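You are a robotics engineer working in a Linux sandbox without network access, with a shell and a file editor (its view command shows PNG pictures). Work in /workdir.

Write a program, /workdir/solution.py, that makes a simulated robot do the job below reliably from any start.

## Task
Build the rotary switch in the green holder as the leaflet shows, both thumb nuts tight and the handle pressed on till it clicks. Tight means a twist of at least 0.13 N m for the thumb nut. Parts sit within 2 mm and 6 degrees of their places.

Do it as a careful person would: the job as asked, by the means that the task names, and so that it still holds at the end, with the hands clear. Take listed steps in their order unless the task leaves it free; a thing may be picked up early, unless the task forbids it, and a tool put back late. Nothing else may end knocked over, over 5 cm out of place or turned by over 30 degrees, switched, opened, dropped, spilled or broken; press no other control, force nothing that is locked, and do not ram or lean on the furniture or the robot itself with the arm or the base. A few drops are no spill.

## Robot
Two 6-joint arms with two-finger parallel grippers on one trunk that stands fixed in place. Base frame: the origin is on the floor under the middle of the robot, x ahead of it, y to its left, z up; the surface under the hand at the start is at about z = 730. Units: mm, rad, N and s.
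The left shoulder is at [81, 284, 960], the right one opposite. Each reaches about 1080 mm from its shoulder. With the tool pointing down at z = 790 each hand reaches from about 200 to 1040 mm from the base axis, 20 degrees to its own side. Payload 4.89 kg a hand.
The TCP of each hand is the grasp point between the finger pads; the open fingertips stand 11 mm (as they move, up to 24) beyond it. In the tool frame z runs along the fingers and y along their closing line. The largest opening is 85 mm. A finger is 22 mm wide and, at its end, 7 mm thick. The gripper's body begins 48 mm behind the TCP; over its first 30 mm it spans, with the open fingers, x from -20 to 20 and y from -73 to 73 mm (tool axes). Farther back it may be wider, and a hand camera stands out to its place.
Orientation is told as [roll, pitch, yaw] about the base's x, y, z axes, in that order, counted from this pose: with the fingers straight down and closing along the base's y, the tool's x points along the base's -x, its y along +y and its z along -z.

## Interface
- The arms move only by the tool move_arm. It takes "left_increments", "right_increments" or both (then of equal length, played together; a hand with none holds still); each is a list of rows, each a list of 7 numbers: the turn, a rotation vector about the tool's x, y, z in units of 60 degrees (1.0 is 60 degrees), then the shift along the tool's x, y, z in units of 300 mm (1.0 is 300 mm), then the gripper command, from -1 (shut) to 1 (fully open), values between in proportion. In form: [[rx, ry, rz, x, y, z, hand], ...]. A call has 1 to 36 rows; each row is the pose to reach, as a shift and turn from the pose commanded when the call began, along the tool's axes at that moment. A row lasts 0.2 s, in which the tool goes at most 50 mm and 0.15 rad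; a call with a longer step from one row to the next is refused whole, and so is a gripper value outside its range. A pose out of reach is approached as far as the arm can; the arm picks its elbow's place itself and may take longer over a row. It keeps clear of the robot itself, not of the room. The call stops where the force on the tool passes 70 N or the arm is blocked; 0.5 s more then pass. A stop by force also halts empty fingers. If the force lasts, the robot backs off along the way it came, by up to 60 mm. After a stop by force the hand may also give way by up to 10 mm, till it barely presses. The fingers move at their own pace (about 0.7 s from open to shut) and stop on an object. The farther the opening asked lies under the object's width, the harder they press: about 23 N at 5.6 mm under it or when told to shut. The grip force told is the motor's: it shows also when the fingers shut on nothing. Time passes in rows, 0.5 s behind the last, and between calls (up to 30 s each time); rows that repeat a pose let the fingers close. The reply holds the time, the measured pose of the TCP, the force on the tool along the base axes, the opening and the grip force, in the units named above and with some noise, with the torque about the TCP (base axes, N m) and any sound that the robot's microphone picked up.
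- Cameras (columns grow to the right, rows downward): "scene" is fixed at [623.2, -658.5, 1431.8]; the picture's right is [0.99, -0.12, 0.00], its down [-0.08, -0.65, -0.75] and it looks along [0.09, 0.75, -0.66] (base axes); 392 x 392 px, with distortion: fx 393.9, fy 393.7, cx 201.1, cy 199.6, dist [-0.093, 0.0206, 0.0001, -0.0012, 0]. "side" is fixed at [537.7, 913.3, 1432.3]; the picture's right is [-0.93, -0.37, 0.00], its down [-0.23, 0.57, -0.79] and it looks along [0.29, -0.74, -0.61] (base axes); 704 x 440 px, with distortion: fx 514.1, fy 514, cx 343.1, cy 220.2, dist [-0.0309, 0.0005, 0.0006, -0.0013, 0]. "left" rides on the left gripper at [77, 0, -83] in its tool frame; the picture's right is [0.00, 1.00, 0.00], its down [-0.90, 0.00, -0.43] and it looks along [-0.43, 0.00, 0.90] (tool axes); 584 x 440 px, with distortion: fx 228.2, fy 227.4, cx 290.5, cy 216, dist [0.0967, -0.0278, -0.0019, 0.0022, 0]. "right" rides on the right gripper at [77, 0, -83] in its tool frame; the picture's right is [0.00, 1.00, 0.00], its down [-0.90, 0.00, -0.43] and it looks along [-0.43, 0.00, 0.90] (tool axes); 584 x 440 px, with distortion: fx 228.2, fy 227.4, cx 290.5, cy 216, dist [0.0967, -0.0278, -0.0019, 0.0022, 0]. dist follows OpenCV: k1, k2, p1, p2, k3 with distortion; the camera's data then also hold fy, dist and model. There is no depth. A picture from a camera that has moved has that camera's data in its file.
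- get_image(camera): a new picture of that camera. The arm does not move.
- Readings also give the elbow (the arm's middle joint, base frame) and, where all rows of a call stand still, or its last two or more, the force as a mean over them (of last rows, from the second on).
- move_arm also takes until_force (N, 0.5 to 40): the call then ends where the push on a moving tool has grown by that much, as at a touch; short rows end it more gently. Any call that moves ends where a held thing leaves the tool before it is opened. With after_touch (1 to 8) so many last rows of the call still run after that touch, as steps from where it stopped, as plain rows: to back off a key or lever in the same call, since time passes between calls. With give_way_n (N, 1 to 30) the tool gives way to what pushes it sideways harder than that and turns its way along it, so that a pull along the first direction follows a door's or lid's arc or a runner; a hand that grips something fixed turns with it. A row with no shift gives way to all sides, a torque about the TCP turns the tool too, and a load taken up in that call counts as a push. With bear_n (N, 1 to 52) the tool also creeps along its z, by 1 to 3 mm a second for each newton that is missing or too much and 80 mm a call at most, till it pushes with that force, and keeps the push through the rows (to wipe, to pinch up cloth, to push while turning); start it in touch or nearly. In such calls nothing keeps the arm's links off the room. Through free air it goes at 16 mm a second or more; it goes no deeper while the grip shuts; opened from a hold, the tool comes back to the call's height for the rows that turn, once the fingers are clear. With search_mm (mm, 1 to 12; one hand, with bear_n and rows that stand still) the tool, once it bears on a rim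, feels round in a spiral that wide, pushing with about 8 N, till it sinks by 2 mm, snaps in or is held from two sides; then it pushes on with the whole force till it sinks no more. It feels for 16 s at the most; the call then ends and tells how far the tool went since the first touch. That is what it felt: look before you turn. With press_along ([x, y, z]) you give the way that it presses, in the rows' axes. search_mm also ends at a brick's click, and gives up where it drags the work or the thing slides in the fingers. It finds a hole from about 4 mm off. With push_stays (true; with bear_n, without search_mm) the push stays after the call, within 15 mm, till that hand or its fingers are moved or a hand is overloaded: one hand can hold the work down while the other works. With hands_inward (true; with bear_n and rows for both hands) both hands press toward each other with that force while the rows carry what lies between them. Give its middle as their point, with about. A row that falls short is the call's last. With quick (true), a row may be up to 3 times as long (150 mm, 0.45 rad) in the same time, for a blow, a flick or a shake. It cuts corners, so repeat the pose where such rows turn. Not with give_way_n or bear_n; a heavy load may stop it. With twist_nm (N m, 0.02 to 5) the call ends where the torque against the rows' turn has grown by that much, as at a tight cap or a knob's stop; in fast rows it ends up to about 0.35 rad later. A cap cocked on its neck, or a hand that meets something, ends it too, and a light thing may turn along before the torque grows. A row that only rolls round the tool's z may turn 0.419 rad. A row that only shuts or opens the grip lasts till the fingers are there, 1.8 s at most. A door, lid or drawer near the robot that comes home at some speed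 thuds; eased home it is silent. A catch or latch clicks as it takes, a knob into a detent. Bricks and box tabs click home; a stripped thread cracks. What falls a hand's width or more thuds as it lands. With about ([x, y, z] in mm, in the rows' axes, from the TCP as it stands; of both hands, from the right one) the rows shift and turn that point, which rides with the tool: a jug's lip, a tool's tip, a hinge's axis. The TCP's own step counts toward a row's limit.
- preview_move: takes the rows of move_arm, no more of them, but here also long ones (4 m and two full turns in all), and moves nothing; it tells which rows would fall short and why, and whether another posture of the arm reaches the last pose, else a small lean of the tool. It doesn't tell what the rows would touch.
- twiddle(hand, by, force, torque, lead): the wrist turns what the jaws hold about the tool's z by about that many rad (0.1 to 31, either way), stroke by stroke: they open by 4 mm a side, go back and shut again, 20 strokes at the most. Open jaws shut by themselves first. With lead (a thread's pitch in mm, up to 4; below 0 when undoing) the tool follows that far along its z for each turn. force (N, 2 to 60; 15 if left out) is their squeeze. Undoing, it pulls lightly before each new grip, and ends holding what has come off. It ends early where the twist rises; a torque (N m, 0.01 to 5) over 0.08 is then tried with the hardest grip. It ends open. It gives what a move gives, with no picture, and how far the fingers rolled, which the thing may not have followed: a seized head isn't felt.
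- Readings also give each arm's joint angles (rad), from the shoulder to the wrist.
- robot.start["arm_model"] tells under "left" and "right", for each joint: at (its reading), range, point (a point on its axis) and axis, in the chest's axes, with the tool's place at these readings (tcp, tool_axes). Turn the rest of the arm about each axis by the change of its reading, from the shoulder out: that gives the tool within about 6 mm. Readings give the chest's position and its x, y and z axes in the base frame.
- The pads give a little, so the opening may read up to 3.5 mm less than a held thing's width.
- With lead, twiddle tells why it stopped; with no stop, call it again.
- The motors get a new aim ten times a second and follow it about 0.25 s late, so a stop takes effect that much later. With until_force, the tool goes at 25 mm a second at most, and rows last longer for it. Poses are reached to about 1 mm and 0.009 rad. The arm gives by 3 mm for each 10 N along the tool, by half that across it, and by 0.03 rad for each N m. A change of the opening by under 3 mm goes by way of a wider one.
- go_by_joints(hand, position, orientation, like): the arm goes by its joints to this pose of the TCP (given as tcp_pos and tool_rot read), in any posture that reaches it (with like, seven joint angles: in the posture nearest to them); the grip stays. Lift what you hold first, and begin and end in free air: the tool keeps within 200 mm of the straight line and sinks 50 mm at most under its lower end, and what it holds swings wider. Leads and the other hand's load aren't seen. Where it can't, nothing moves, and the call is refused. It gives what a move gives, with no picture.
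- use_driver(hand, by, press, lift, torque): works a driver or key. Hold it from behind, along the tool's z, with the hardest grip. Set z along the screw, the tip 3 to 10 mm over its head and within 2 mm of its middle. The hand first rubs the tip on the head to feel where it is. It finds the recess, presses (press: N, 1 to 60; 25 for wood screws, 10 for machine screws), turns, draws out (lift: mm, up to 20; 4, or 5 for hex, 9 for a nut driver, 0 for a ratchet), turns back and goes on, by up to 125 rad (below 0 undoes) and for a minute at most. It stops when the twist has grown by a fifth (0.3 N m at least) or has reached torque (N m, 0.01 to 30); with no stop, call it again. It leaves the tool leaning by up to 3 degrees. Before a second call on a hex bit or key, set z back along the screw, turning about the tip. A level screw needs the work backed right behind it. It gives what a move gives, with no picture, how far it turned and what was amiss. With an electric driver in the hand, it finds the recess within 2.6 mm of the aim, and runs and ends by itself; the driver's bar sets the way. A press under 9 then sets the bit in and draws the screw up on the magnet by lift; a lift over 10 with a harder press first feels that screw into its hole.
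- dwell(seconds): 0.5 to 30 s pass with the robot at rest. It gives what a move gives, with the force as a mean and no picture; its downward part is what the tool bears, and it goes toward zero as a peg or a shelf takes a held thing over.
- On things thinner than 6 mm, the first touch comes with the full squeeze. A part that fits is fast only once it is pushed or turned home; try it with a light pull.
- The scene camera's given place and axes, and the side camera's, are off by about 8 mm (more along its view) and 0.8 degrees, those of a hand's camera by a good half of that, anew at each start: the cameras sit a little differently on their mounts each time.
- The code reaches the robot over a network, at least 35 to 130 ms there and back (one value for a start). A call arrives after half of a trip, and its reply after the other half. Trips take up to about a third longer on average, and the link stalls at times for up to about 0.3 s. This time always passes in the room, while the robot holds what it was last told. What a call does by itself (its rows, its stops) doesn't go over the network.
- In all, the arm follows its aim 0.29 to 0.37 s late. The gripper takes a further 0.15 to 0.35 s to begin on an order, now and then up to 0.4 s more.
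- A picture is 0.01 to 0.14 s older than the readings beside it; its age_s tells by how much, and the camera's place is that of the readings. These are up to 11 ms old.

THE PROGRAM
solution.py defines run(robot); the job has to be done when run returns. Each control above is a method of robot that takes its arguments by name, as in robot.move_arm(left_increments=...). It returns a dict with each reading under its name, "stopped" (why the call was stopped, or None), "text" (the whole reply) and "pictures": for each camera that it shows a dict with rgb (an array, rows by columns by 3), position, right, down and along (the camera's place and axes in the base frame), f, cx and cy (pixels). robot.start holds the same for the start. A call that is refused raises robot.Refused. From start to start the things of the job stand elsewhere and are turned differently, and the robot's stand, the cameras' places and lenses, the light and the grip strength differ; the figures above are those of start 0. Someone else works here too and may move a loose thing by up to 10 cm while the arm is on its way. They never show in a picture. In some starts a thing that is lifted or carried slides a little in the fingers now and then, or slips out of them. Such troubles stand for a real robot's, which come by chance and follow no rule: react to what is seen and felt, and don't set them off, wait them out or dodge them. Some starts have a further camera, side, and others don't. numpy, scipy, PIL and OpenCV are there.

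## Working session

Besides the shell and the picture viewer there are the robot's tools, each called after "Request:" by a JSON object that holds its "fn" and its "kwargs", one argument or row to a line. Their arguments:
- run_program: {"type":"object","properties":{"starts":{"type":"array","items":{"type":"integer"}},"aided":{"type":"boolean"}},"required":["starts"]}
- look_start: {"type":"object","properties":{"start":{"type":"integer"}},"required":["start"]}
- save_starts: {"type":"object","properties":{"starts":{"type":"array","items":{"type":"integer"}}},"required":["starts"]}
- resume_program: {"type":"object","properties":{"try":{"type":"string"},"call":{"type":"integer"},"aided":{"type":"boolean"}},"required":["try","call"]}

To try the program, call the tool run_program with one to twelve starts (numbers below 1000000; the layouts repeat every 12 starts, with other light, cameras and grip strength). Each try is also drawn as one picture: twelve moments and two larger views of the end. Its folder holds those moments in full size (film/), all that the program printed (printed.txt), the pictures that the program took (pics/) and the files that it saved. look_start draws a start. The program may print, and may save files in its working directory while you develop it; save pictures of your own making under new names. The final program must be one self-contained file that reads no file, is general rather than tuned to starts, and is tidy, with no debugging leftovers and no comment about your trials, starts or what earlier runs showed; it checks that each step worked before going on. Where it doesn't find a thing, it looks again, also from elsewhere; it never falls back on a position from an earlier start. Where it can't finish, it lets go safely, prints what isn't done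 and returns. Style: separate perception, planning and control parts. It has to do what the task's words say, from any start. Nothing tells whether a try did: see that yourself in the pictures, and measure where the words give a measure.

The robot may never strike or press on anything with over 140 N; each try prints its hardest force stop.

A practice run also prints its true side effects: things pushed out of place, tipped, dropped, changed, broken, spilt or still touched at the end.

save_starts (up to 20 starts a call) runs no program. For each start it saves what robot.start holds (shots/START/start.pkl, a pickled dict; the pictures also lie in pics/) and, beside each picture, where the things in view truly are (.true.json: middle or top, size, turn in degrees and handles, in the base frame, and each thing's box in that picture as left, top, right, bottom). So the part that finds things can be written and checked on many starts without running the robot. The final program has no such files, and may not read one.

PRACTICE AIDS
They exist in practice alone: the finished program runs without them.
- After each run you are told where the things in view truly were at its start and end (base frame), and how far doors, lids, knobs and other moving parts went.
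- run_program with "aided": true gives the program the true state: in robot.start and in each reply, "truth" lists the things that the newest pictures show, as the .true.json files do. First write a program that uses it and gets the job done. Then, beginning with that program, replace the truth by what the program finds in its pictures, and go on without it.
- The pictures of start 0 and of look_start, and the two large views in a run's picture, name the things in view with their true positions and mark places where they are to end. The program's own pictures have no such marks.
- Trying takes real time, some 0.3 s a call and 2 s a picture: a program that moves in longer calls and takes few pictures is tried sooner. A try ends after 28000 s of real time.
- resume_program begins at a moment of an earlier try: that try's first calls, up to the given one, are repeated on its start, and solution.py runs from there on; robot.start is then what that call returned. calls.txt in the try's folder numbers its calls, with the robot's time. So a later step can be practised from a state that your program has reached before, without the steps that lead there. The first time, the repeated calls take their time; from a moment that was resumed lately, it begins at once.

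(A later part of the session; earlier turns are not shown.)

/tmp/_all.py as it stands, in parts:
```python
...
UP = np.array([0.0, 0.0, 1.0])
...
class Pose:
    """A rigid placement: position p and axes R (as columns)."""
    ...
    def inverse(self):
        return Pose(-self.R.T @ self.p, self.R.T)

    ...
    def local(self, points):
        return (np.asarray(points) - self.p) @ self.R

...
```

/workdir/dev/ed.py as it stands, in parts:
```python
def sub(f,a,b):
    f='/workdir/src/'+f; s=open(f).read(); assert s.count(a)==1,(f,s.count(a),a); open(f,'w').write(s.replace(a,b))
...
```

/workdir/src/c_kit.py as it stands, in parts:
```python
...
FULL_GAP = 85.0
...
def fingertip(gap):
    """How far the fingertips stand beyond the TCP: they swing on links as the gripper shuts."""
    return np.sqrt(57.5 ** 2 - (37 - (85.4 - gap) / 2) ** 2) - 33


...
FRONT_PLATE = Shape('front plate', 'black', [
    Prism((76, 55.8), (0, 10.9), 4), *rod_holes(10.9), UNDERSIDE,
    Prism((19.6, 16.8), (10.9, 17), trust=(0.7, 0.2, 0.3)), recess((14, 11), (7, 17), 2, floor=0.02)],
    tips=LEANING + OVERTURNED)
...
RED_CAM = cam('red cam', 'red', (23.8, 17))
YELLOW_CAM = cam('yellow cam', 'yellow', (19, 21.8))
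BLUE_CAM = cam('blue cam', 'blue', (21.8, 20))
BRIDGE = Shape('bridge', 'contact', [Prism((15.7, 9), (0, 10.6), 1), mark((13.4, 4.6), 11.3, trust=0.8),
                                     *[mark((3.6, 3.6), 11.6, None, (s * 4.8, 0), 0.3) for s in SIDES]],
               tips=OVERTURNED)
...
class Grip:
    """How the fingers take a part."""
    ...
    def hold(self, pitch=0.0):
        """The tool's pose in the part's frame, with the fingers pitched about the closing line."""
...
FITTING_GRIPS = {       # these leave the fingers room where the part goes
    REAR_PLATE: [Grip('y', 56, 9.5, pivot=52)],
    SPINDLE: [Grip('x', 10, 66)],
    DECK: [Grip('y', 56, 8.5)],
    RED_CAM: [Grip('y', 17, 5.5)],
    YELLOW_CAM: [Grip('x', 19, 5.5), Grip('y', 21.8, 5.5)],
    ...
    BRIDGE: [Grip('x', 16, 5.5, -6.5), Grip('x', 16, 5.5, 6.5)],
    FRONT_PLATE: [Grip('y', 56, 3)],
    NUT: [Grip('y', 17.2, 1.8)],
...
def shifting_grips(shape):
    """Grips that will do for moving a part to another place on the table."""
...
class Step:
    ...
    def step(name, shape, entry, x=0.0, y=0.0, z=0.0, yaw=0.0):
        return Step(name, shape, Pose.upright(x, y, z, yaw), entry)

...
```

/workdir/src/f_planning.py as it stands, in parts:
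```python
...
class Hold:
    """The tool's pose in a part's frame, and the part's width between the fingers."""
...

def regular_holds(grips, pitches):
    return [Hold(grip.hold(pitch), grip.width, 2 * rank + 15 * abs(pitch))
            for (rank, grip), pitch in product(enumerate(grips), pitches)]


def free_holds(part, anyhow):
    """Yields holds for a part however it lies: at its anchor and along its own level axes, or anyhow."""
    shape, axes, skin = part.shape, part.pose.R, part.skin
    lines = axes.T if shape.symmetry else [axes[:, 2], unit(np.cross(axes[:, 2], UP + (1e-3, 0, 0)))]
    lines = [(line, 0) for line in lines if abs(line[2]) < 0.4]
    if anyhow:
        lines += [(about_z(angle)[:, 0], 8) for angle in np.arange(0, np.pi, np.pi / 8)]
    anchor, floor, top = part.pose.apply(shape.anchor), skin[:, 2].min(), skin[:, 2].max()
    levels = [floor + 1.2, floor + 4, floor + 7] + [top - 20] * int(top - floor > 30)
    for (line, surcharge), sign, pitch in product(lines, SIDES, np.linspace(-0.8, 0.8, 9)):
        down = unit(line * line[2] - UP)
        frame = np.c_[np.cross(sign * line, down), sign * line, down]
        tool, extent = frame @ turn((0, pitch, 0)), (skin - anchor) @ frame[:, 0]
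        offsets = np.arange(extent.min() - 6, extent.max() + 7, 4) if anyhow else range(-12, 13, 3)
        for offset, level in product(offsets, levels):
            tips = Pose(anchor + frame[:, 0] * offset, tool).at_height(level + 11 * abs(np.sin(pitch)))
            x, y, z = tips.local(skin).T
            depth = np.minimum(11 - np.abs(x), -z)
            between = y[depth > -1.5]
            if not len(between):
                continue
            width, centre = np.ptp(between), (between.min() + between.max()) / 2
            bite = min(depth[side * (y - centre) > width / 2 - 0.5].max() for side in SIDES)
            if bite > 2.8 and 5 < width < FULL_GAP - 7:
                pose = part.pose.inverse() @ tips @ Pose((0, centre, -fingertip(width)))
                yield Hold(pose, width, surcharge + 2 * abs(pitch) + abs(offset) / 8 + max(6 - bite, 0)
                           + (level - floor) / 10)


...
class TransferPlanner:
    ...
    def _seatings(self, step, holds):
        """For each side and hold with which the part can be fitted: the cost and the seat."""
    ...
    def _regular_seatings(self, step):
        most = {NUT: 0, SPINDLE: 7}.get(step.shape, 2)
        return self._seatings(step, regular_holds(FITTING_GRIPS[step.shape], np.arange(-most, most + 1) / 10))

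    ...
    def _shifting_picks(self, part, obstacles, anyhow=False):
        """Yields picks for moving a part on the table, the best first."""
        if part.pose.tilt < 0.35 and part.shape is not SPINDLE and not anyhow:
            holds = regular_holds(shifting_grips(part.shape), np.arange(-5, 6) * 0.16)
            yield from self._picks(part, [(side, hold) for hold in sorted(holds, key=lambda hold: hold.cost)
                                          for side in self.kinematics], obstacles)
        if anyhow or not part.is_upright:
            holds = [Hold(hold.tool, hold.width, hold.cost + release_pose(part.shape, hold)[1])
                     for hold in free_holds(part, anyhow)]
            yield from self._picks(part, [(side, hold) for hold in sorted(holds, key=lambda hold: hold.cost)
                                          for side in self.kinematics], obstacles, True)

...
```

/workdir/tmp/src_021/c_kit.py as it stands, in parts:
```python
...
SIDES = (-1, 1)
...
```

```bash
cd /workdir; sed -n 1,300p src/d_perception.py
```

```text
# ======================================================================================
# Perception
# ======================================================================================

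class CameraMount:
    """What is learnt about one hand camera."""

    def __init__(self, side=None):
        self.side = side
        self.told = CAMERA_IN_TOOL      # where the pictures' data put it on the tool
        self.offset = np.zeros(3)       # by how much those data differ from the arm's readings
        self.correction = Pose()        # from its told place to its real one

    def match_readings(self, views, tools):
        """Ties the pictures' camera data to the tool poses that were read with them."""
        axes = Rotation.from_matrix([tool.R.T @ view.told.R for view, tool in zip(views, tools)]).mean()
        rows = np.concatenate([np.c_[np.eye(3), tool.R] for tool in tools])
        spans = np.concatenate([view.told.p - tool.p for view, tool in zip(views, tools)])
        solution = np.linalg.solve(rows.T @ rows + np.diag([0.02, 0.02, 5, 0, 0, 0]), rows.T @ spans)
        self.offset, self.told = solution[:3], Pose(solution[3:], axes.as_matrix())


class View:
    """One picture with its camera. A hand camera's view also knows the hand, which hides part of it."""

    def __init__(self, picture, mount=None, gap=None):
        self.rgb = picture['rgb'].astype(np.float32)
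        self.focal = np.array([picture['f'], picture.get('fy', picture['f'])])
        self.centre = np.array([picture['cx'], picture['cy']])
        self.distortion = np.array(picture.get('dist', np.zeros(5)), float)
        axes = Rotation.from_matrix(np.array([picture[k] for k in ('right', 'down', 'along')], float).T)
        self.told = Pose(picture['position'], axes.as_matrix())
        self.mount, self.gap = mount or CameraMount(), gap
        self.limit = np.array(self.rgb.shape[1::-1]) - 1
        self.earlier = None             # a view that was taken from the same place before

    @property
    def camera(self):
        return self.told.shifted(-self.mount.offset) @ self.mount.correction

    @property
    def tool(self):
        return self.told.shifted(-self.mount.offset) @ self.mount.told.inverse()

    def project(self, points):
        """Pixels of the points; far outside the picture for those out of view."""
        local = self.camera.local(points)
        depth = np.maximum(local[..., 2], 1e-3)
        x, y = local[..., 0] / depth, local[..., 1] / depth
        k1, k2, p1, p2, _ = self.distortion
        r2 = x * x + y * y
        gain = 1 + r2 * (k1 + r2 * k2)
        pixels = np.stack([x * gain + 2 * p1 * x * y + p2 * (r2 + 2 * x * x),
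                           y * gain + 2 * p2 * x * y + p1 * (r2 + 2 * y * y)], -1) * self.focal + self.centre
        pixels[r2 > 2.6] = -1000
        return pixels

    def slopes(self, points):
        """Pixels of the points, and how they move (2 by 3) with each point."""
        pixels = self.project(points[:, None] + np.r_[np.zeros((1, 3)), np.eye(3) * 0.1])
        return pixels[:, 0], (pixels[:, 1:] - pixels[:, :1]).transpose(0, 2, 1) / 0.1

    def shows(self, points, border=3, cover=()):
        """Which points lie in the picture and are neither behind the hand nor behind the covering things."""
        pixels = self.project(points)
        shown = ((pixels >= border) & (pixels <= self.limit - border)).all(-1)
        for thing in cover:
            shown[shown] = ~thing.hides(points[shown], self.camera.p, 1.0)
        if self.gap is None:
            return shown
        eye = (self.mount.told @ self.mount.correction).p
        rays = self.tool.local(points[shown]) - eye
        rays[np.abs(rays) < 1e-6] = 1e-6
        boxes = hand_boxes(self.gap)[:FINGER_BOXES] + np.array([[-1.0], [1.0]]) * 0.8
        hidden = np.zeros(len(rays), bool)
        for mirror in SIDES:
            flip = np.array([1, mirror, 1])
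            for box in boxes:
                ends = (box[:, None] - eye * flip) / (rays * flip)
                hidden |= ends.min(0).max(1) < np.minimum(ends.max(0).min(1), 1.0)
        shown[shown] = ~hidden
        return shown

    def sample(self, pixels, interpolation=cv2.INTER_LINEAR):
        pixels = pixels.astype(np.float32)
        return cv2.remap(self.rgb, pixels[..., 0], pixels[..., 1], interpolation, borderMode=cv2.BORDER_REPLICATE)

    def colours_at(self, points):
        return self.sample(self.project(points)[None])[0] if len(points) else np.zeros((0, 3))

    def change_at(self, points):
        """How much the colours at a grid of points stand out from those in the earlier view."""
        if not self.earlier:
            return np.ones(points.shape[:-1])
        now, then = (log_colour(view.sample(view.project(points))) for view in (self, self.earlier))
        return contrast(now - then - np.median(log_colour(self.rgb) - log_colour(self.earlier.rgb), (0, 1)))

    def from_above(self, middle, size, step):
        """The level square round middle, redrawn as seen from above: colours, points and where it is seen."""
        offsets = np.arange(-size / 2, size / 2, step)
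        points = middle + np.stack([*np.meshgrid(offsets, offsets), np.zeros((len(offsets),) * 2)], -1)
        coarse = self.shows(points[::4, ::4]).astype(np.uint8)
        seen = np.kron(coarse, np.ones((4, 4), np.uint8))[:len(offsets), :len(offsets)]
        return self.sample(self.project(points)), points, cv2.erode(seen, np.ones((5, 5))) > 0

    def cells(self, pixels, slopes, shifts):
        """Rows and columns to which each of the shifts takes each of the pixels."""
        moved = pixels[:, :, None].astype(np.float32) + slopes.astype(np.float32) @ shifts.T.astype(np.float32)
        return tuple(np.clip(moved[:, i] + 0.5, 0, self.limit[i]).astype(np.int32) for i in (1, 0))

    @cached_property
    def directions(self):
        return edge_directions(self.rgb)

    @cached_property
    def brassiness(self):
        return np.clip((np.log(self.rgb + 4) @ (0.5, 0.5, -1) - 0.25) / 0.12, 0, 1)


def log_colour(rgb):
    return np.log(rgb + 25)


def edge_directions(rgb):
    """Per pixel, twice the angle of the colour gradient as a complex number, near 1 in size on clear edges."""
    smooth = cv2.GaussianBlur(log_colour(rgb), (0, 0), 0.7)
    gradient = (cv2.Scharr(smooth, -1, 1, 0) + 1j * cv2.Scharr(smooth, -1, 0, 1)) / 32
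    energy = (np.abs(gradient) ** 2).sum(2)
    floor = 0.03 ** 2 + 4 * np.median(energy) + 0.5 * cv2.GaussianBlur(energy, (0, 0), 2.0)
    return ((gradient ** 2).sum(2) / (energy + floor)).astype(np.complex64)


def picture_edges(view, shape, pose, cover=()):
    """The shape's edges that the view shows: points, pixels, their slopes, unit normals and trust."""
    points, tangents, trust = shape.edges(pose.local(view.camera.p), pose.R[2])
    points, tangents = pose.apply(points), tangents @ pose.R.T
    whole, keep = trust.sum(), view.shows(points, cover=cover)
    pixels, slopes = view.slopes(points[keep])
    tangents = np.einsum('nij,nj->ni', slopes, tangents[keep])
    trust = trust[keep] / whole * np.clip(norm(tangents) / norm(slopes[:, 0]), 0, 1)
    return points[keep], pixels, slopes, unit(tangents)[:, ::-1] * (1, -1), trust


def strip_credit(view, pose, cover, shifts):
    """A bridge is a plain block but for the brass strip on its top: how far the colours bear out each shift."""
    normals = np.repeat(np.r_[np.eye(3), -np.eye(3)], 3, 0)
    lengthwise = np.tile(np.outer((-2.2, 0, 2.2), (1, 0, 0)), (6, 1)) * (normals[:, :1] == 0)
    points = pose.apply(BRIDGE.middle + UP * 0.4 + normals * BRIDGE.size / 2 + lengthwise)
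    facing = (unit(view.camera.p - points) * (normals @ pose.R.T)).sum(1) > 0.28
    keep = facing & view.shows(points, cover=cover)
    brass = view.brassiness[view.cells(*view.slopes(points[keep]), shifts)]
    return np.where(normals[keep, 2:] > 0, 0.2 * brass - 0.04, -0.15 * brass).sum(0) / 3


def agreement(views, shape, pose, cover=(), shifts=np.zeros((1, 3))):
    """How well the pictures' edges run along the shape's, for each shift of it: 0 to nearly 1."""
    total, weight = 0.0, 0.0
    for view in views:
        _, pixels, slopes, normals, trust = picture_edges(view, shape, pose, cover)
        wanted = (normals[:, 0] - 1j * normals[:, 1]) ** 2 * trust
        total = total + (wanted.astype(np.complex64) @ view.directions[view.cells(pixels, slopes, shifts)]).real
        weight += trust.sum()
        if shape is BRIDGE:
            total = total + trust.sum() * strip_credit(view, pose, cover, shifts)
    return total / max(weight, 0.45 * min(len(views), 2))


def score_in(views, shape, pose, cover=()):
    return float(agreement(views, shape, pose, cover)[0])


def search(views, shape, guess, reach, turn_by=np.pi, cover=(), heights=(0,)):
    """Tries all shifts and level turns round the guess. Returns the best pose and its agreement."""
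    pivot = guess.apply(shape.anchor)
    step = max(0.6, 1.1 * min(norm(pivot - view.camera.p) / view.focal[0] for view in views))
    offsets = np.arange(-np.ceil(reach / step), np.ceil(reach / step) + 1) * step
    shifts = np.array(list(product(offsets, offsets, heights)))
    if abs(guess.R[2, 2]) > 0.999:
        turn_by = min(turn_by, shape.symmetry / 2)
    count = int(np.ceil(turn_by * norm((guess.apply(shape.skin) - pivot)[:, :2]).max() / step / 2.2))
    best, best_score = guess, -1.0
    for angle in np.arange(-count, count + 1) * turn_by / max(count, 1):
        pose = guess.spun(angle, pivot)
        scores = agreement(views, shape, pose, cover, shifts)
        if scores.max() > best_score:
            best, best_score = pose.shifted(shifts[scores.argmax()]), scores.max()
    return best, best_score


def measure_edges(view, shape, pose, reach, cover=()):
    """Looks across each edge for its true place. Returns points, px per mm of each, misses in px, weights."""
    points, pixels, slopes, normals, trust = picture_edges(view, shape, pose, cover)
    if not len(points):
        return points, points, trust, trust
    across = np.arange(-reach - 1, reach + 1.01, 0.5)
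    line = pixels[:, None] + across[:, None] * normals[:, None]
    along = (normals[:, ::-1] * (1, -1))[:, None]
    profile = sum(view.sample(line + k * along, cv2.INTER_CUBIC) for k in (-0.8, 0, 0.8)) / 3
    step, across = norm(profile[:, 2:] - profile[:, :-2]), across[2:-2]
    peak = (step[:, 1:-1] >= step[:, 2:]) & (step[:, 1:-1] > step[:, :-2])
    index = (step[:, 1:-1] * peak * np.exp(-(across / reach) ** 2)).argmax(1)
    rows = np.arange(len(points))
    before, at, after = (step[rows, index + k] for k in range(3))
    miss = across[index] + 0.25 * np.clip((before - after) / np.minimum(before - 2 * at + after, -1e-6), -1, 1)
    contrast = np.clip(at / (5 + 0.08 * profile.mean((1, 2))), 0, 1) * peak[rows, index]
    return points, np.einsum('ni,nij->nj', normals, slopes), miss, trust * contrast ** 2


def robust_step(jacobian, miss, weight, spread, so_far, scale):
    """The change of the unknowns that explains the misses best, outliers set aside, given their spreads."""
    change = np.zeros(len(spread))
    stiffness = np.diag(np.asarray(spread, float) ** -2)
    for _ in range(5):
        pull = jacobian.T * (400 * weight / (1 + ((miss - jacobian @ change) / scale) ** 2))
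        change = np.linalg.solve(pull @ jacobian + stiffness, pull @ miss - stiffness @ so_far)
    return change


def pose_jacobian(points, gains, pose):
    """How the misses change as the points shift and turn with the pose, along its own axes."""
    return np.c_[gains @ pose.R, np.cross(points - pose.p, gains) @ pose.R]


def nudged(pose, change):
    return pose @ Pose(change[:3], turn(change[3:]))


FIXED = 1e-5
ON_LEVEL = (5, 5, FIXED, FIXED, FIXED, 0.3)
ANY_WAY = (5, 5, 5, 0.2, 0.2, 0.3)


def refine(views, shape, pose, spread=ON_LEVEL, cover=(), reaches=(2.5, 2, 1.5, 1.5)):
    """Fits the shape's edges to the views; the spreads are along and about the base's axes."""
    total = np.zeros(6)
    for reach in reaches:
        points, gains, miss, weight = map(np.concatenate, zip(*(measure_edges(v, shape, pose, reach, cover)
                                                                for v in views)))
        middle = Pose(pose.apply(shape.middle))
        change = robust_step(pose_jacobian(points, gains, middle), miss, weight, spread, total, reach * 0.3)
        pose, total = nudged(middle, change) @ middle.inverse() @ pose, total + change
    return Thing(shape, pose, score_in(views, shape, pose, cover))


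def adjust_mount(views, pose, measure, scales):
    """Fits the camera's mount and the pose of one fixed thing together to what measure finds in the views."""
    mount = views[0].mount
    spread = (20, 20, FIXED, FIXED, FIXED, 0.3, 8, 8, 8, 0.015, 0.015, 0.015)
    total = np.r_[np.zeros(6), mount.correction.p, turn_vector(mount.correction.R)]
    for scale in scales:
        rows = []
        for view in views:
            points, gains, miss, weight = measure(view, pose, scale)
            rows.append((np.c_[pose_jacobian(points, gains, pose), -pose_jacobian(points, gains, view.camera)],
                         miss, weight))
        change = robust_step(*map(np.concatenate, zip(*rows)), spread, total, scale * 0.3)
        pose, mount.correction = nudged(pose, change[:6]), nudged(mount.correction, change[6:])
        total += change
    return pose


def calibrate(views, shape, pose):
    """Finds the mount of the views' camera from one fixed thing seen from all round.

    Returns the thing's pose and its agreement in each view.
    """
    sightings = {}

    def against_sighting(view, where, _):
        local, wanted, normals, trust = sightings[view]
        pixels, slopes = view.slopes(where.apply(local))
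        gains = np.einsum('ni,nij->nj', normals, slopes)
        return where.apply(local), gains, ((wanted - pixels) * normals).sum(1), trust

    for reach, heights in ((26, (-14, -7, 0, 7, 14)), (6, (-3, 0, 3))):
        for view in views:
            found = [search([view], shape, pose.raised(height), reach, 0.03) for height in heights]
            seen = refine([view], shape, max(found, key=lambda f: f[1])[0], (5, 5, 5, 0.01, 0.01, 0.1))
            points, pixels, _, normals, trust = picture_edges(view, shape, seen.pose)
            sightings[view] = seen.pose.local(points), pixels, normals, trust * max(seen.score, 0.0) ** 2
        pose = adjust_mount(views, pose, against_sighting, (40, 10, 3))
    pose = adjust_mount(views, pose, lambda view, where, reach: measure_edges(view, shape, where, reach),
                        (2.5, 2, 1.5, 1.5))
    return pose, [score_in([view], shape, pose) for view in views]


COLOUR_BOUNDS = {       # least and most of (log red/green, log green/blue, green)
    'red': ((0.25, -0.4, 0), (3.0, 0.5, 255)),
    'yellow': ((-0.15, 0.4, 50), (0.55, 3.0, 255)),
    'brass': ((-0.15, 0.25, 10), (0.7, 3.0, 255)),
    'blue': ((-2.0, -1.5, 20), (-0.08, -0.17, 255)),
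    'green': ((-1.0, -0.1, 20), (0.03, 0.6, 255)),
    'contact': ((-0.15, -0.12, 40), (0.38, 0.75, 255)),
    'ivory': ((-0.18, -0.18, 70), (0.3, 0.4, 255)),
    'black': ((-0.2, -0.25, 0), (0.25, 0.3, 150)),
    'any': ((-3.0, -3.0, 0), (3.0, 3.0, 255))}


def is_colour(rgb, name):
```

```bash
cd /workdir; sed -n 300,600p src/d_perception.py
```

```text
def is_colour(rgb, name):
    logs = np.log(rgb + 8)
    values = np.stack([logs[..., 0] - logs[..., 1], logs[..., 1] - logs[..., 2], rgb[..., 1]], -1)
    low, high = COLOUR_BOUNDS[name]
    return ((values >= low) & (values <= high)).all(-1)


def has_its_colour(views, thing, cover=()):
    points = thing.pose.apply(thing.shape.face if thing.pose.tilt < 0.5 else thing.shape.girdle)
    colours = np.concatenate([view.colours_at(points[view.shows(points, cover=cover)]) for view in views])
    return len(colours) > 0.2 * len(points) and bool(is_colour(np.median(colours, 0), thing.shape.colour))


def contrast(difference):
    """How much a difference of log colours stands out; shade counts less than hue."""
    light = difference.mean(-1, keepdims=True)
    return np.minimum(np.hypot(light[..., 0], 2 * norm(difference - light)), 0.5)


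def peaks(values, radius, least, count):
    """Row and column of the highest local maxima."""
    rows, columns = np.nonzero((values >= cv2.dilate(values, np.ones((2 * radius + 1,) * 2))) & (values > least))
    return [(rows[i], columns[i]) for i in np.argsort(-values[rows, columns])[:count]]


def outline_spots(view, shape, middle, size, count):
    """Rough poses within a square at which the outline of the shape's top may lie."""
    top, step = shape.prisms[0], shape.radius / 22
    colours, points, seen = view.from_above(np.array([*middle[:2], TABLE + top.span[1]]), size, step)
    directions = edge_directions(colours) * seen
    rims = [p.outline(step) for p in shape.prisms if abs(p.span[1] - top.span[1]) < 0.1]
    outline, normals = (np.concatenate(parts) @ (1, 1j) for parts in zip(*rims))
    yaws, scores = np.arange(0, np.pi, np.pi / 32), []
    for spin in np.exp(1j * yaws):
        kernel, cells = np.zeros((47, 47), np.complex64), np.round(outline * spin / step) + 23 + 23j
        np.add.at(kernel, (cells.imag.astype(int), cells.real.astype(int)), (normals * spin) ** 2 / len(outline))
        scores.append(sum(cv2.filter2D(part(directions).copy(), -1, part(kernel).copy(),
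                                       borderType=cv2.BORDER_CONSTANT) for part in (np.real, np.imag)))
    scores = np.array(scores)
    return [Pose.upright(*points[cell][:2], TABLE, yaws[scores[:, cell[0], cell[1]].argmax()])
            for cell in peaks(scores.max(0), 8, 0.17, count)]


def specks(view, middle, size, colour='any'):
    """Small things that stand out from the ground within a square: their places and the colours round them.

    What an earlier view showed just so is left out.
    """
    colours, points, seen = view.from_above(np.array([*middle[:2], TABLE + 7]), size, 1.0)
    small = cv2.resize(colours, None, fx=1 / 3, fy=1 / 3, interpolation=cv2.INTER_AREA).astype(np.uint8)
    ground = cv2.resize(cv2.medianBlur(small, 17), colours.shape[1::-1]).astype(np.float32)
    odd = np.minimum(contrast(log_colour(colours) - log_colour(ground)), view.change_at(points))
    odd *= seen & is_colour(colours, colour)
    return [(points[r, c] - UP * 7, colours[max(r - 9, 0):r + 10, max(c - 9, 0):c + 10])
            for r, c in peaks(cv2.GaussianBlur(odd, (0, 0), 5), 7, 0.055, 60)]


def blemishes(views, thing, colour, known):
    """The places on a thing's top that differ most from the rest of it and from before, and have the colour."""
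    points = thing.pose.apply(thing.shape.prisms[0].grid(2.5))
    odd, seen = np.zeros((2, len(points)))
    for view in views:
        shown = view.shows(points, cover=[other for other in known if other is not thing])
        if shown.sum() > 20:
            above = points[shown] + UP * 4
            rgb = view.colours_at(above)
            odd[shown] += is_colour(rgb, colour) * np.minimum(
                contrast(log_colour(rgb) - log_colour(np.median(rgb, 0))), view.change_at(above[None])[0])
            seen[shown] += 1
    nearness = np.exp(-(norm(points[:, None, :2] - points[:, :2]) / 6) ** 2)
    odd = nearness @ odd / (nearness @ seen + 3)
    return spread_out([Pose(points[index]) for index in np.argsort(-odd) if odd[index] > 0.07], 14)[:4]


def spread_out(poses, distance):
    kept = []
    for pose in poses:
        if all(norm(pose.p - other.p) > distance for other in kept):
            kept.append(pose)
    return kept


def recognise(view, shape, guess, reach, turn_by=np.pi, cover=()):
    """The shape near the guess, or None if the view shows nothing of its form and colour there."""
    pose, score = search([view], shape, guess, reach, turn_by, cover)
    if score < 0.2:
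        return None
    thing = refine([view], shape, pose, cover=cover)
    return thing if thing.score > 0.25 and has_its_colour([view], thing) else None


def best_of(things):
    return max(filter(None, things), key=lambda thing: thing.score, default=None)


def without_repeats(things):
    kept = []
    for thing in sorted(things, key=lambda t: -t.score):
        if not any(other.shape is thing.shape and distance_between(other.pose, thing.pose) < 5 for other in kept):
            kept.append(thing)
    return kept


def nearest_views(views, point, known, count):
    views = [view for view in views if view.shows(point[None], 8, known)[0]]
    return sorted(views, key=lambda view: norm(view.camera.p - point))[:count]


def cross_check(views, thing, known=()):
    """The thing fitted to the nearest views that show it. It scores what the two best of them give."""
    views = nearest_views(views, thing.middle, known, 4)
    if len(views) < 2:
        return Thing(thing.shape, thing.pose, 0.1 + thing.score / 2)
    pose = refine(views, thing.shape, thing.pose, reaches=(2, 1.5)).pose
    return Thing(thing.shape, pose, float(np.mean(sorted(score_in([v], thing.shape, pose) for v in views)[-2:])))


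def find_fixture(looks, shape, size, known=()):
    """The holder or the stand, or None. Looks are pairs of a view and the middle of the square to search in it."""
    found = [recognise(view, shape, guess, 10, 0.1) for view, middle in looks
             for guess in outline_spots(view, shape, middle, size, 5)
             if not any(thing.covers(guess.p) for thing in known)]
    best = best_of(cross_check([view for view, _ in looks], thing) for thing in without_repeats(filter(None, found)))
    return best if best and best.score > 0.3 else None


def find_leaflet(views, holder):
    """The leaflet, which leans back somewhere behind the holder."""
    shifts = np.array([(x, y, 0) for x, y in product(np.arange(-15, 15, 1.5), repeat=2)])
    found = []
    for x, y in product(range(150, 241, 30), range(-150, 151, 30)):
        guess = Pose(holder.p + (x, y, 4.5), LEAFLET_AXES)
        scores = agreement(views, LEAFLET, guess, shifts=shifts)
        found.append(Thing(LEAFLET, guess.shifted(shifts[scores.argmax()]), scores.max()))
    return best_of(found)


def in_the_open(view, point, things, margin):
    """Whether a point on the table is neither under nor behind any of the things."""
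    point = (point + UP * 5)[None]
    return not any((thing.covers(point, margin) | thing.hides(point, view.camera.p, margin))[0] for thing in things)


def find_parts(view, shapes, middle, size, known):
    """Sightings of the shapes, standing on the table within a square, clear of the known things.

    Also returns the places of all small things seen there, whatever they are.
    """
    found = []
    for pattern, kinds in ((REAR_PLATE, (DECK, FRONT_PLATE, REAR_PLATE)), (MARKING_PLATE, (MARKING_PLATE,))):
        for guess in outline_spots(view, pattern, middle, size, 6):
            if in_the_open(view, guess.p, known, 0.0):
                found += filter(None, (recognise(view, shape, guess, 7, 0.1) for shape in kinds if shape in shapes))
    large = [*known, *(thing for thing in found if thing.score > 0.42)]
    places = [(place, colours) for place, colours in specks(view, middle, size) if in_the_open(view, place, large, 5)]
    for place, colours in places:
        for shape in shapes:
            if not shape.is_plate and is_colour(colours, shape.colour).mean() > 0.12:
                found += filter(None, [recognise(view, shape, Pose(place), 5 + shape.radius * 0.35)])
    return found, [place for place, _ in places]


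def things_near(things, point, distance):
    return [thing for thing in things if norm((thing.pose.p - point)[:2]) < distance + thing.shape.radius]


def settle_fit(views, shape, pose, cover):
    """The part fitted to the views: in the pose's own attitude, unless it clearly leans."""
    on_table = abs(Thing(shape, pose).footing[2] - TABLE) < 0.1
    resting = refine(views, shape, pose, (5, 5, FIXED if on_table else 3, FIXED, FIXED, 0.3), cover)
    leaning = refine(views, shape, resting.pose, ANY_WAY, cover, (4, 3, 2.5, 2, 1.5, 1.5))
    if leaning.score > resting.score + 0.07 and leaning.footing[2] > TABLE - 2:
        return Thing(shape, leaning.pose, leaning.score - 0.07)
    return resting


def weighed(thing, known):
    """A sighting with its score cut if it is overturned, and more if nothing near could hold it as it lies."""
    aslant = thing.shape.size.max() > 40 and np.abs(thing.pose.R[2]).max() < 0.995
    in_the_air = ((aslant or thing.footing[2] > TABLE + 1.5)
                  and all(norm(thing.skin[::3, None] - other.skin).min() > 7 for other in known))
    return Thing(thing.shape, thing.pose, thing.score - 0.12 * in_the_air - 0.02 * (thing.pose.tilt > 1))


def fit_fallen(views, shape, spot, reach, turn_by, known, tries):
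    """The part in the attitude that explains the views best, resting near the spot; or None."""
    cover, found = things_near(known, spot.p, 60), []
    heights = np.arange(-7.5, 7.6, 2.5) if spot.p[2] > TABLE + 0.1 else (0,)
    for guess in shape.resting_poses(spot.p):
        for quarter in range(4 if abs(guess.R[2, 2]) < 0.999 else 2):
            found.append(search(views, shape, guess.spun(spot.yaw + quarter * QUARTER, spot.p), reach, turn_by,
                                cover, heights))
    found.sort(key=lambda f: -f[1])
    things = [settle_fit(views, shape, pose, cover) for pose, score in found[:tries]
              if score > max(0.12, found[0][1] - 0.15)]
    return best_of(weighed(thing, cover) for thing in things if has_its_colour(views, thing, cover))


def fit_again(views, thing, known):
    """The ways in which closer views may show a part of whose place and attitude there is a rough idea."""
    shape, footing, cover = thing.shape, thing.footing, things_near(known, thing.middle, 60)
    turn_by = 0.2 if shape.size.max() > 40 else QUARTER / 2
    found = [fit_fallen(views, shape, Pose.upright(*footing[:2], level, thing.heading), 12, turn_by, known, 6)
             for level in [TABLE] + [footing[2]] * int(footing[2] > TABLE + 4)]
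    itself = weighed(settle_fit(views, shape, thing.pose, cover), cover)
    return [*filter(None, found), *[itself] * has_its_colour(views, itself, cover)]


def find_in_place(views, shape, pose, rise, known):
    """The part where it belongs, or stuck up to rise above that."""
    cover = things_near(known, pose.p, 60)
    found = [search(views, shape, pose.raised(height), 2, 0.1, cover, (-2, 0, 2))
             for height in range(0, int(rise) + 3, 6)]
    return settle_fit(views, shape, max(found, key=lambda f: f[1])[0], cover)


def landing_spot(lost, known):
    """Where a part would rest that had gone straight down from its last pose."""
    tops = [thing.pose.p[2] + thing.shape.prisms[0].span[1] for thing in known
            if thing.shape.is_plate and thing.pose.tilt < 0.1 and thing.covers(lost.middle)]
    return Pose.upright(*lost.footing[:2], max([TABLE, *tops]), lost.heading)


def find_fallen(looks, lost, size, known):
    """Rough sightings of a part that may lie in any attitude, on the table or on one of the known things."""
    views, shape, spots, found = [view for view, _ in looks], lost.shape, [], []
    for view, middle in looks:
        if shape.is_plate:
            seen = outline_spots(view, shape, middle, size, 4)
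        else:
            seen = [Pose(place) for place, _ in specks(view, middle, size, shape.colour)]
        spots += [spot for spot in seen if in_the_open(view, spot.p, known, -10 if shape.is_plate else 1)]
    for thing in known:
        if thing.shape.is_plate and thing.shape is not LEAFLET and not shape.is_plate:
            spots += blemishes(nearest_views(views, thing.middle, (), 4), thing, shape.colour,
                               things_near(known, thing.pose.p, 60))
    for spot in [landing_spot(lost, known), *spread_out(spots, 9)]:
        near = nearest_views(views, spot.p + UP * 10, things_near(known, spot.p, 60), 3)
        if near:
            found.append(fit_fallen(near, shape, spot, 11, 0.12 if shape.is_plate else QUARTER / 2, known, 3))
    return without_repeats(filter(None, found))


def lies_inside(thing, others):
    """Whether a sighting takes up room that belongs to one of the others."""
    core = thing.middle + 0.6 * (thing.skin - thing.middle)
    return any(other.shape.solid(other.pose.local(core)).mean() > 0.25 for other in others)


def now_and_then(views, thing, cover):
    """How well the nearest views bear the thing out, and how well the earlier ones from the same places did."""
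    views = nearest_views(views, thing.middle, (), 3)
    if not views:
        return 0.0, 0.0
    return tuple(max(score_in(group, thing.shape, thing.pose, cover), 0.0)
                 for group in (views, [view.earlier for view in views]))


def identify(view, part, shapes, cover):
    """What a close view shows at the part's place: the part, another of about its size, or None."""
    rivals = [shape for shape in dict.fromkeys(shapes)
              if shape is not part.shape and shape is not SPINDLE and 0.7 < shape.radius / part.shape.radius < 1.4]
    itself = refine([view], part.shape, search([view], part.shape, part.pose, 4.5, 0.3, cover)[0], cover=cover)
    if not has_its_colour([view], itself):
        itself.score -= 0.2         # glare may wash a colour out, but it leaves the edges
    rival = best_of(recognise(view, shape, part.pose, 4, cover=cover) for shape in rivals)
    if rival and rival.score > max(0.35, itself.score + 0.05):
        return rival
    return itself if itself.score > 0.3 else None


def bridge_seat(view, seat, settled, load):
    """A bridge's seat moves with the deck, which has some play on the rods."""
    deck = next(thing for thing in settled[::-1] if thing.shape is DECK)
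    cover = [Thing(load.shape, view.tool @ load.pose), *settled[settled.index(deck) + 1:],
             *(thing for thing in settled if thing.shape in (REAR_PLATE, SPINDLE))]
    seen = refine([view], DECK, deck.pose, (1, 1, FIXED, FIXED, FIXED, 0.02), cover)
    if seen.score < 0.3 or not close_to(seen.pose, deck.pose, 1.8, 0.04):
        return seat
    return seen.pose @ deck.pose.inverse() @ seat


def seated_pose(views, thing, settled):
    """The fitted part as the views show it."""
    return refine(views, thing.shape, thing.pose, (2, 2, 1, 0.03, 0.03, 0.05), settled, (3, 2, 1.5, 1.5))
```

```bash
cd /workdir/dev; cp -r ../src ../tmp/src_022; cat ed.py; cat t_plan.py; cat build.py; cat x_log.py; cat x_slip.py
```

```text
def sub(f,a,b):
    f='/workdir/src/'+f; s=open(f).read(); assert s.count(a)==1,(f,s.count(a),a); open(f,'w').write(s.replace(a,b))
def between(f,a,b,new):
    """replaces from the start of a up to (not including) b"""
    f='/workdir/src/'+f; s=open(f).read(); assert s.count(a)==1,(f,s.count(a),a); i=s.index(a); j=s.index(b,i+1) if b else len(s)
    open(f,'w').write(s[:i]+new+s[j:])
from off import *
def pitch(R): return round(float(norm(yaw_and_lean(R)[1])),1)
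def play(B,K,P,steps,at,side,rounds=6):
    st=steps[0]; txt=''
    for _ in range(rounds):
        t=P.plan(steps,side)
        if t is None:
            txt+='NONE!!'; B.remove([p for p in B.loose if p.shape is st.shape][0]); break
        part=t.part; k=t.pick; txt+='' if part.shape is st.shape else '['+part.shape.name+']'
        if k.side!=side:
            if route(K[side],at[side],PARKING[side],85,B.obstacles(),TABLE+37) is None: txt+='noPARK!!'
            at[side]=PARKING[side]
        side=k.side; tool=k.source@k.hold.tool
        txt+=side[0].upper()+(f'p{pitch(tool.R)}' if pitch(tool.R) else '')+('' if k.opening-k.hold.width>20 else f'o{k.opening-k.hold.width:.0f}')+('' if t.final else '>')
        hv=hover_pose(part.shape,k.source,k.hold)
        if route(K[side],at[side],hv,k.opening,B.obstacles(),TABLE+37) is None: txt+='noROUTE1!!'
        B.remove(part); load_=Thing(part.shape,k.hold.tool.inverse())
        goal=(t.target.at_height(TABLE+st.waiting_height) if t.final else t.target.raised(16))@k.hold.tool
        if route(K[side],tool.raised(lift_height(part.shape)),goal,k.hold.width,B.obstacles(),TABLE+30,load_) is None: txt+='noROUTE2!!'
        at[side]=goal
        if t.final: break
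        th=Thing(part.shape,t.target)
        if not th.is_upright:
            txt+=f'(t{np.degrees(th.pose.tilt):.0f} d{th.footing[2]-TABLE:.0f})'
            opts=[a for a in part.shape.attitudes if abs(a[2]).max()>.999 or part.shape is HANDLE]
            a=max(opts,key=lambda a:abs(a[2])@abs(th.pose.R[2])+(a[2,2]*th.pose.R[2,2]))
            p=part.shape.resting_poses(np.array([*th.footing[:2],TABLE]))[[id(x) for x in part.shape.attitudes].index(id(a))]
            th=Thing(part.shape,p.spun(yaw_and_lean(goal.R)[0]+.4,th.footing))
        B.loose.insert(0,th)
    else: txt+='LOOP!!'
    B.fitted.append(Thing(st.shape,B.holder.pose@st.end))
    return txt,side
if __name__=='__main__':
  fall=sys.argv[1]=='fall'
  for i in map(int,sys.argv[2:]):
    B=bench(i); K=kins(i); P=TransferPlanner(K,B); side='left'; out=[]; t0=time.time(); at=dict(PARKING); rng=np.random.default_rng(i)
    steps=leaflet_steps()
    for n,st in enumerate(steps):
        tag=''
        if fall:
            part=[p for p in B.loose if p.shape is st.shape][0]; B.remove(part); A=st.shape.attitudes
            for _ in range(999):
                j=rng.integers(len(A)); place=B.holder.pose.p+(rng.uniform(-130,100),rng.uniform(-130,130),0)
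                if abs(A[j][2]).max()<.999 and st.shape is not HANDLE or st.shape is SPINDLE and j==0: continue
                th=Thing(st.shape,st.shape.resting_poses(place)[j].spun(rng.uniform(0,6.3),place))
                if not any(o.covers(th.skin*(1,1,0)+(0,0,TABLE),.5).any() or th.covers(o.skin,.5).any() for o in B.settled+B.loose): break
            B.loose.insert(0,th); tag=f'<{np.degrees(th.pose.tilt):.0f}>'
        t1=time.time(); txt,side=play(B,K,P,steps[n:],at,side)
        out.append(st.name.split()[0][:4]+tag+':'+txt+(f'~{time.time()-t1:.0f}s' if time.time()-t1>8 else ''))
    print(i,'%.0fs'%(time.time()-t0),' '.join(out),flush=True)
import sys,glob
s=''.join(open(f).read() for f in sorted(glob.glob('/workdir/src/*.py')))
for f in sys.argv[1:]: s+='\n\n'+open(f'/workdir/dev/{f}.py').read()
open('/workdir/solution.py','w').write(s.rstrip('\n')+'\n'); compile(s,'solution.py','exec'); print(len(s.splitlines()),'lines')
import pickle,os,sys,time,traceback
np.set_printoptions(suppress=True,precision=2,linewidth=250)
LOG=open('log.txt','w'); STATE={'n':0,'t':0.0,'step':'setup','calls':0}
START=int(os.getcwd().split('start')[-1])
def log(*a): LOG.write(f"[{STATE['calls']} {STATE['t']:.0f}] "+' '.join(str(x) for x in a)+'\n'); LOG.flush()
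def fp(p): return f'{p.p.round(1)} yaw {np.degrees(p.yaw):.0f} tilt {np.degrees(p.tilt):.0f}'
def ft(t): return t and f'{t.shape.name} {t.middle.round(1)} yaw {np.degrees(t.pose.yaw):.0f} tilt {np.degrees(t.pose.tilt):.0f} sc {t.score:.2f}'
def dpose(a,b):
    d=a.inverse()@b; return f'{d.p} {np.degrees(turn_vector(d.R))}'
def wrapm(cls,name,before=None,after=None):
    f=getattr(cls,name)
    def g(self,*a,**k):
        if before: before(self,*a,**k)
        r=f(self,*a,**k)
        if after: after(self,r,*a,**k)
        return r
    setattr(cls,name,g)
def brief(a):
    t=a.readings['text']; extra=[l for l in t.split('\n') if not l.startswith(('left_','right_','time','chest','left joints','right joints'))]
    e=' '.join(extra).replace('the force on the tool changed by as much as was asked; the commanded pose now lies on the row\'s line, as far along as the tool got','force')
    return f"p {a.pose.p} F {a.force} T {a._reading('torque')} gap {a.gap} {a._reading('finger_force')} {e[:400]}"
_send0=Arm._send
def _send(self,poses,**o):
    try: return _send0(self,poses,**o)
    finally:
        STATE['t']=self.readings['time']; STATE['calls']+=1
        who=[f.name for f in traceback.extract_stack()[-8:-1] if f.name not in ('g','move','go','_send')]
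        log('    ',self.side[0],'/'.join(who[-2:]),len(poses),{k:v for k,v in o.items() if k!='press_along'} or '',brief(self))
Arm._send=_send
def flat(t):
    if isinstance(t,dict): return [t] if 'name' in t else [x for v in t.values() for x in flat(v)]
    return [x for v in t for x in flat(v)] if isinstance(t,(list,tuple)) else []
def _look(self):
    rep=self.robot.get_image(camera=self.side); pic=rep['pictures'][self.side]; STATE['truth']=flat(rep.get('truth')); STATE['n']+=1; STATE['calls']+=1
    who=[f.name for f in traceback.extract_stack()[-5:-1] if f.name not in ('g','view','<listcomp>','_look_again')][-1].strip('_')
    name=f"{STATE['n']:03d}_{STATE['step'].replace(' ','')}_{who}"; m=self.mount
    d={k:v for k,v in pic.items() if k!='rgb'}; d['png']=cv2.imencode('.png',pic['rgb'])[1]
    b=STATE.get('team') and STATE['team'].bench
    th=lambda L:[(t.shape.name,t.pose.p,t.pose.R,t.score) for t in L]
    os.makedirs('v',exist_ok=True)
    pickle.dump(dict(d,tcp=self.pose.p,R=self.pose.R,gap=self.gap,side=self.side,mount=[m.told.p,m.told.R,m.offset,m.correction.p,m.correction.R],
        truth=STATE['truth'],load=self.load and th([self.load]),settled=b and th(b.settled),loose=b and th(b.loose),leaflet=b and b.leaflet.pose.p),open(f'v/{name}.pkl','wb'))
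    log('     LOOK',name); v=View(pic,self.mount,self.gap); STATE['view']=v
    return v
Arm.look=_look
wrapm(Team,'__init__',after=lambda s,r,*a:STATE.update(team=s))
def _b(s): STATE['step']=s.step.name; log('STEP',s.step.name,'cpu',round(time.process_time()))
wrapm(Builder,'_advance',_b)
def _t(s,part,pick):
    tool=pick.source@pick.hold.tool
    log(' TAKE',ft(part),pick.side,f'w {pick.hold.width:.1f} open {pick.opening:.0f} lean',yaw_and_lean(tool.R)[1],f'cost {pick.cost:.1f} cpu',round(time.process_time()))
wrapm(Builder,'_take',_t)
wrapm(Builder,'_put_down',lambda s,place,sure:log(' PUT',fp(place),sure))
wrapm(Builder,'_recover',lambda s:log(' RECOVER'))
wrapm(Builder,'_height_over',after=lambda s,r,seat:log('     over',(s.arm.pose@s.arm.load.pose).p-seat.p))
wrapm(Scout,'look_at',after=lambda s,r,part:log('  SEEN',r and (r.shape.name,dpose(part.pose,r.pose),round(r.score,2))))
def true_near(t):
    c=[x for x in STATE.get('truth') or [] if t.shape.name in x['name'] and 'centre' in x and 'stand' not in x['name']]
    x=min(c,key=lambda x:norm(np.array(x['centre'])-t.middle),default=None)
    return x and f"TRUE d {(np.array(x['centre'])-t.middle).round().astype(int)} tilt {x.get('tilt')}"
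wrapm(Scout,'examine',after=lambda s,r,t:log("  EXAMINE",ft(t),'->',ft(best_of(r)),true_near(best_of(r) or t) or '','cpu',round(time.process_time())))
wrapm(Scout,'search',lambda s,lost:log(' SEARCH',ft(lost)))
wrapm(Scout,'_find_newcomer',after=lambda s,r,*a:log('  FOUND',ft(r[0]),f'merit {r[1]:.2f}'))
_nv=Bench.novelty
def _nov(s,t,*a):
    r=_nv(s,t,*a)
    if t.score>.4 and not hasattr(t,'logged'): t.logged=1; log('      nov',ft(t),round(r,2))
    return r
Bench.novelty=_nov
_bb=Builder.build
def _build(s):
    try: _bb(s)
    except Exception: log('EXC',traceback.format_exc()); raise
Builder.build=_build
wrapm(Scout,'_calibrate',after=lambda s,r:log(' CAL',fp(r),s.team.arm.mount.correction.p,np.degrees(turn_vector(s.team.arm.mount.correction.R))))
_ti=Trouble.__init__
def _tr(s,m,*a): _ti(s,m,*a); log(' TROUBLE',m)
Trouble.__init__=_tr
def _n(s,r,*a):
    if s.fitted: return log(' STOCK again',len(s.loose),ft(s.loose[-1]) if s.loose else '')
    log(' STOCK leaflet',s.leaflet.pose.p-s.holder.pose.p,round(s.leaflet.score,2),'stand',s.stand and fp(s.stand.pose),len(s.loose))
    for t in s.loose: log('      ',ft(t))
wrapm(Bench,'take_stock',after=_n)
_ff=find_fallen
def find_fallen(*a):
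    r=_ff(*a); log('  FALLEN',len(r),[ft(t) for t in r[:3]],'cpu',round(time.process_time())); return r
_sp=seated_pose
def seated_pose(views,thing,settled):
    r=_sp(views,thing,settled); log('  PLACED',thing.shape.name,dpose(thing.pose,r.pose),round(r.score,2)); return r
RNG=np.random.default_rng(START)
_names=[s.name for s in leaflet_steps()]
_g=START//1000
_sel={1:_names[0::2],2:_names[1::2],3:_names[0::3],4:_names[1::3],5:_names[2::3]}.get(_g,[])
WHAT={n:RNG.choice(['shift','travel','near','_line_up'],p=[.2,.45,.25,.1]) for n in _sel}
_send1=Arm._send
def _send(self,poses,**o):
    b=STATE.get('builder'); who=[f.name for f in traceback.extract_stack()]
    when=b and b.to_do and WHAT.get(b.step.name)
    if when and self.load and self.load.shape is b.step.shape and '_bring' in who:
        far=np.array([norm((p@self.load.pose).p[:2]-b.bench.seat(b.step).p[:2]) for p in poses])
        k=None
        if when in who: k=RNG.integers(len(poses))
        elif when=='near' and 'travel' in who and (far<70).any(): k=RNG.choice(np.nonzero(far<70)[0][:5])
        if k is not None:
            del WHAT[b.step.name]; k=max(k-1,0)
            poses=(list(poses)+[poses[-1]]*4)[:k+4][:36]; load=self.load
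            grip=lambda i:-1.0 if i<k else float(min(2*(self.load_width+12)/85-1,1))
            rows=[[*map(float,turn_vector(s.R)/(np.pi/3)),*map(float,s.p/300),grip(i)] for i,s in enumerate(self.aim.inverse()@p for p in poses)]
            rep=self.robot.move_arm(**{f'{self.side}_increments':rows}); self.readings.update(rep); self.aim=self.pose if rep['stopped'] else poses[-1]
            self.load,self.opening=None,min(self.load_width+12,85); _send1(self,[self.aim])
            lost=Thing(load.shape,self.pose@load.pose)
            log(' SLIP',when,ft(lost),'from seat',lost.pose.p-b.bench.seat(b.step).p)
            raise Trouble(f'dev slip of {load.shape.name}',lost)
    return _send1(self,poses,**o)
Arm._send=_send
wrapm(Builder,'__init__',after=lambda s,r,*a:STATE.update(builder=s))
```

```bash
cd /workdir/dev; cat > t_ed.py <<'EOF'
from ed import *
between('f_planning.py','def regular_holds(','def free_holds(','''def pinch(tips, skin):
    """What fingers whose tips' middle has this pose take of a part: its width, its middle, and how deep they bite."""
    x, y, z = tips.local(skin).T
    depth = np.minimum(11 - np.abs(x), -z)
    between = y[depth > -1.5]
    if not len(between):
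        return 0.0, 0.0, 0.0
    width, middle = np.ptp(between), (between.min() + between.max()) / 2
    return width, middle, min(depth[side * (y - middle) > width / 2 - 0.5].max() for side in SIDES)


def regular_holds(shape, grips, pitches):
    holds = [Hold(grip.hold(pitch), grip.width, 2 * rank + 15 * abs(pitch))
             for (rank, grip), pitch in product(enumerate(grips), pitches)]
    return [hold for hold in holds if pinch(hold.tool @ Pose(UP * fingertip(hold.width)), shape.skin)[2] > 4.6]


''')
between('f_planning.py','            x, y, z = tips.local(skin).T\n            depth','                yield Hold(pose, width','''            width, middle, bite = pinch(tips, skin)
            if bite > 3.6 and 5 < width < FULL_GAP - 7:
                pose = part.pose.inverse() @ tips @ Pose((0, middle, -fingertip(width)))
''')
sub('f_planning.py','''        return self._seatings(step, regular_holds(FITTING_GRIPS[step.shape], np.arange(-most, most + 1) / 10))''','''        pitches = np.arange(-most, most + 1) / 10
        return self._seatings(step, regular_holds(step.shape, FITTING_GRIPS[step.shape], pitches))''')
sub('f_planning.py','regular_holds(shifting_grips(part.shape), np','regular_holds(part.shape, shifting_grips(part.shape), np')
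between('c_kit.py',"    RED_CAM: [Grip(","    FRONT_PLATE: [Grip",'''    RED_CAM: [Grip('y', 17, 5, pivot=25)],
    YELLOW_CAM: [Grip('x', 19, 5, pivot=25), Grip('y', 21.8, 5, pivot=25)],
    BLUE_CAM: [Grip('y', 20, 5, pivot=25)],
    BRIDGE: [Grip('x', 16, 5, -6.5), Grip('x', 16, 5, 6.5)],
''')
EOF
python t_ed.py; python build.py x_log; cat > t_tmp.py <<'EOF'
from off import *
for sh,gr in FITTING_GRIPS.items():
    for kind,G,P in (('fit',gr,np.arange(-2,3)/10),('shift',shifting_grips(sh),np.arange(-5,6)*.16)):
        for g in G:
            print(f'{sh.name:14s}{kind:6s}',g.along,g.offset,g.tip,[round(float(pinch(g.hold(p)@Pose(UP*fingertip(g.width)),sh.skin)[2]),1) for p in P])
EOF
python t_tmp.py
```

```text
2407 lines
rear plate    fit    y 0.0 9.5 [6.8, 7.4, 8.3, 7.4, 6.8]
rear plate    shift  y 0.0 9.5 [4.9, 5.2, 5.4, 5.9, 6.9, 8.3, 6.9, 5.9, 5.4, 5.2, 4.9]
spindle       fit    x 0.0 66 [10.1, 9.3, 8.2, 9.3, 10.1]
spindle       shift  y 0.0 75.5 [8.0, 7.9, 8.3, 9.1, 10.4, 11.0, 10.4, 9.1, 8.3, 7.9, 8.0]
spindle       shift  x 0.0 75.5 [7.0, 7.2, 7.6, 8.2, 8.3, 8.2, 8.3, 8.2, 7.6, 7.2, 7.0]
deck          fit    y 0.0 8.5 [5.1, 5.7, 6.4, 5.7, 5.1]
deck          shift  y 0.0 2.9000000000000004 [8.0, 7.9, 8.3, 9.1, 10.4, 11.0, 10.4, 9.1, 8.3, 7.9, 8.0]
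deck          shift  x 0.0 2.9000000000000004 [8.0, 7.9, 8.3, 9.1, 10.4, 11.0, 10.4, 9.1, 8.3, 7.9, 8.0]
red cam       fit    y 0.0 5 [4.7, 5.0, 5.8, 5.2, 4.5]
red cam       shift  y 0.0 2.0 [6.0, 5.9, 5.8, 6.3, 7.4, 8.8, 7.6, 6.9, 6.3, 5.4, 5.8]
red cam       shift  x 0.0 2.0 [5.8, 5.4, 5.4, 6.1, 7.2, 8.8, 7.2, 6.1, 5.4, 5.4, 5.8]
yellow cam    fit    x 0.0 5 [4.5, 5.1, 5.8, 5.1, 4.5]
yellow cam    fit    y 0.0 5 [4.7, 5.0, 5.8, 5.1, 4.8]
yellow cam    shift  y 0.0 2.0 [6.2, 5.8, 5.8, 6.3, 7.3, 8.8, 7.5, 6.7, 6.4, 5.8, 5.3]
yellow cam    shift  x 0.0 2.0 [5.5, 5.4, 5.8, 6.6, 7.4, 8.8, 7.4, 6.6, 5.8, 5.4, 5.5]
blue cam      fit    y 0.0 5 [4.7, 5.0, 5.8, 5.2, 4.5]
blue cam      shift  y 0.0 2.0 [6.1, 5.8, 5.8, 6.3, 7.3, 8.8, 7.6, 6.8, 6.5, 5.6, 5.2]
blue cam      shift  x 0.0 2.0 [5.6, 5.4, 6.0, 6.5, 7.4, 8.8, 7.4, 6.5, 6.0, 5.4, 5.6]
bridge        fit    x -6.5 5 [4.3, 4.9, 5.6, 4.3, 3.1]
bridge        fit    x 6.5 5 [3.1, 4.3, 5.6, 4.9, 4.3]
bridge        shift  y 0.0 2.0 [5.6, 5.2, 5.5, 6.4, 7.1, 8.6, 7.1, 6.4, 5.5, 5.2, 5.6]
bridge        shift  x 0.0 2.0 [5.6, 5.2, 5.4, 6.3, 7.1, 8.6, 7.1, 6.3, 5.4, 5.2, 5.6]
front plate   fit    y 0.0 3 [6.6, 7.2, 7.9, 7.2, 6.6]
front plate   shift  y 0.0 2.0 [5.8, 5.4, 5.9, 6.8, 7.5, 8.9, 7.5, 6.8, 5.9, 5.4, 5.8]
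front plate   shift  x 0.0 2.0 [5.6, 6.3, 6.3, 6.7, 7.6, 8.9, 7.6, 6.7, 6.3, 6.3, 5.6]
thumb nut     fit    y 0.0 1.8 [8.5, 9.3, 10.2, 9.3, 8.5]
thumb nut     shift  y 0.0 1.8 [6.8, 7.2, 7.4, 7.9, 8.8, 10.2, 8.8, 7.9, 7.4, 7.2, 6.8]
marking plate fit    y 0.0 2 [4.6, 5.1, 5.8, 5.1, 4.6]
marking plate shift  y 0.0 2.0 [3.7, 3.2, 4.2, 4.2, 4.8, 5.8, 4.8, 4.2, 4.2, 3.2, 3.7]
marking plate shift  x 0.0 2.0 [3.7, 3.2, 4.2, 4.2, 4.8, 5.8, 4.8, 4.2, 4.2, 3.2, 3.7]
handle        fit    y 0.0 11.5 [10.7, 10.8, 11.0, 10.8, 10.7]
handle        shift  y 0.0 11.5 [9.1, 9.1, 9.6, 10.5, 10.7, 11.0, 10.7, 10.5, 9.6, 9.1, 9.1]
handle        shift  x 0.0 13 [7.5, 7.8, 8.2, 8.7, 9.0, 8.9, 9.0, 8.7, 8.2, 7.8, 7.5]
```

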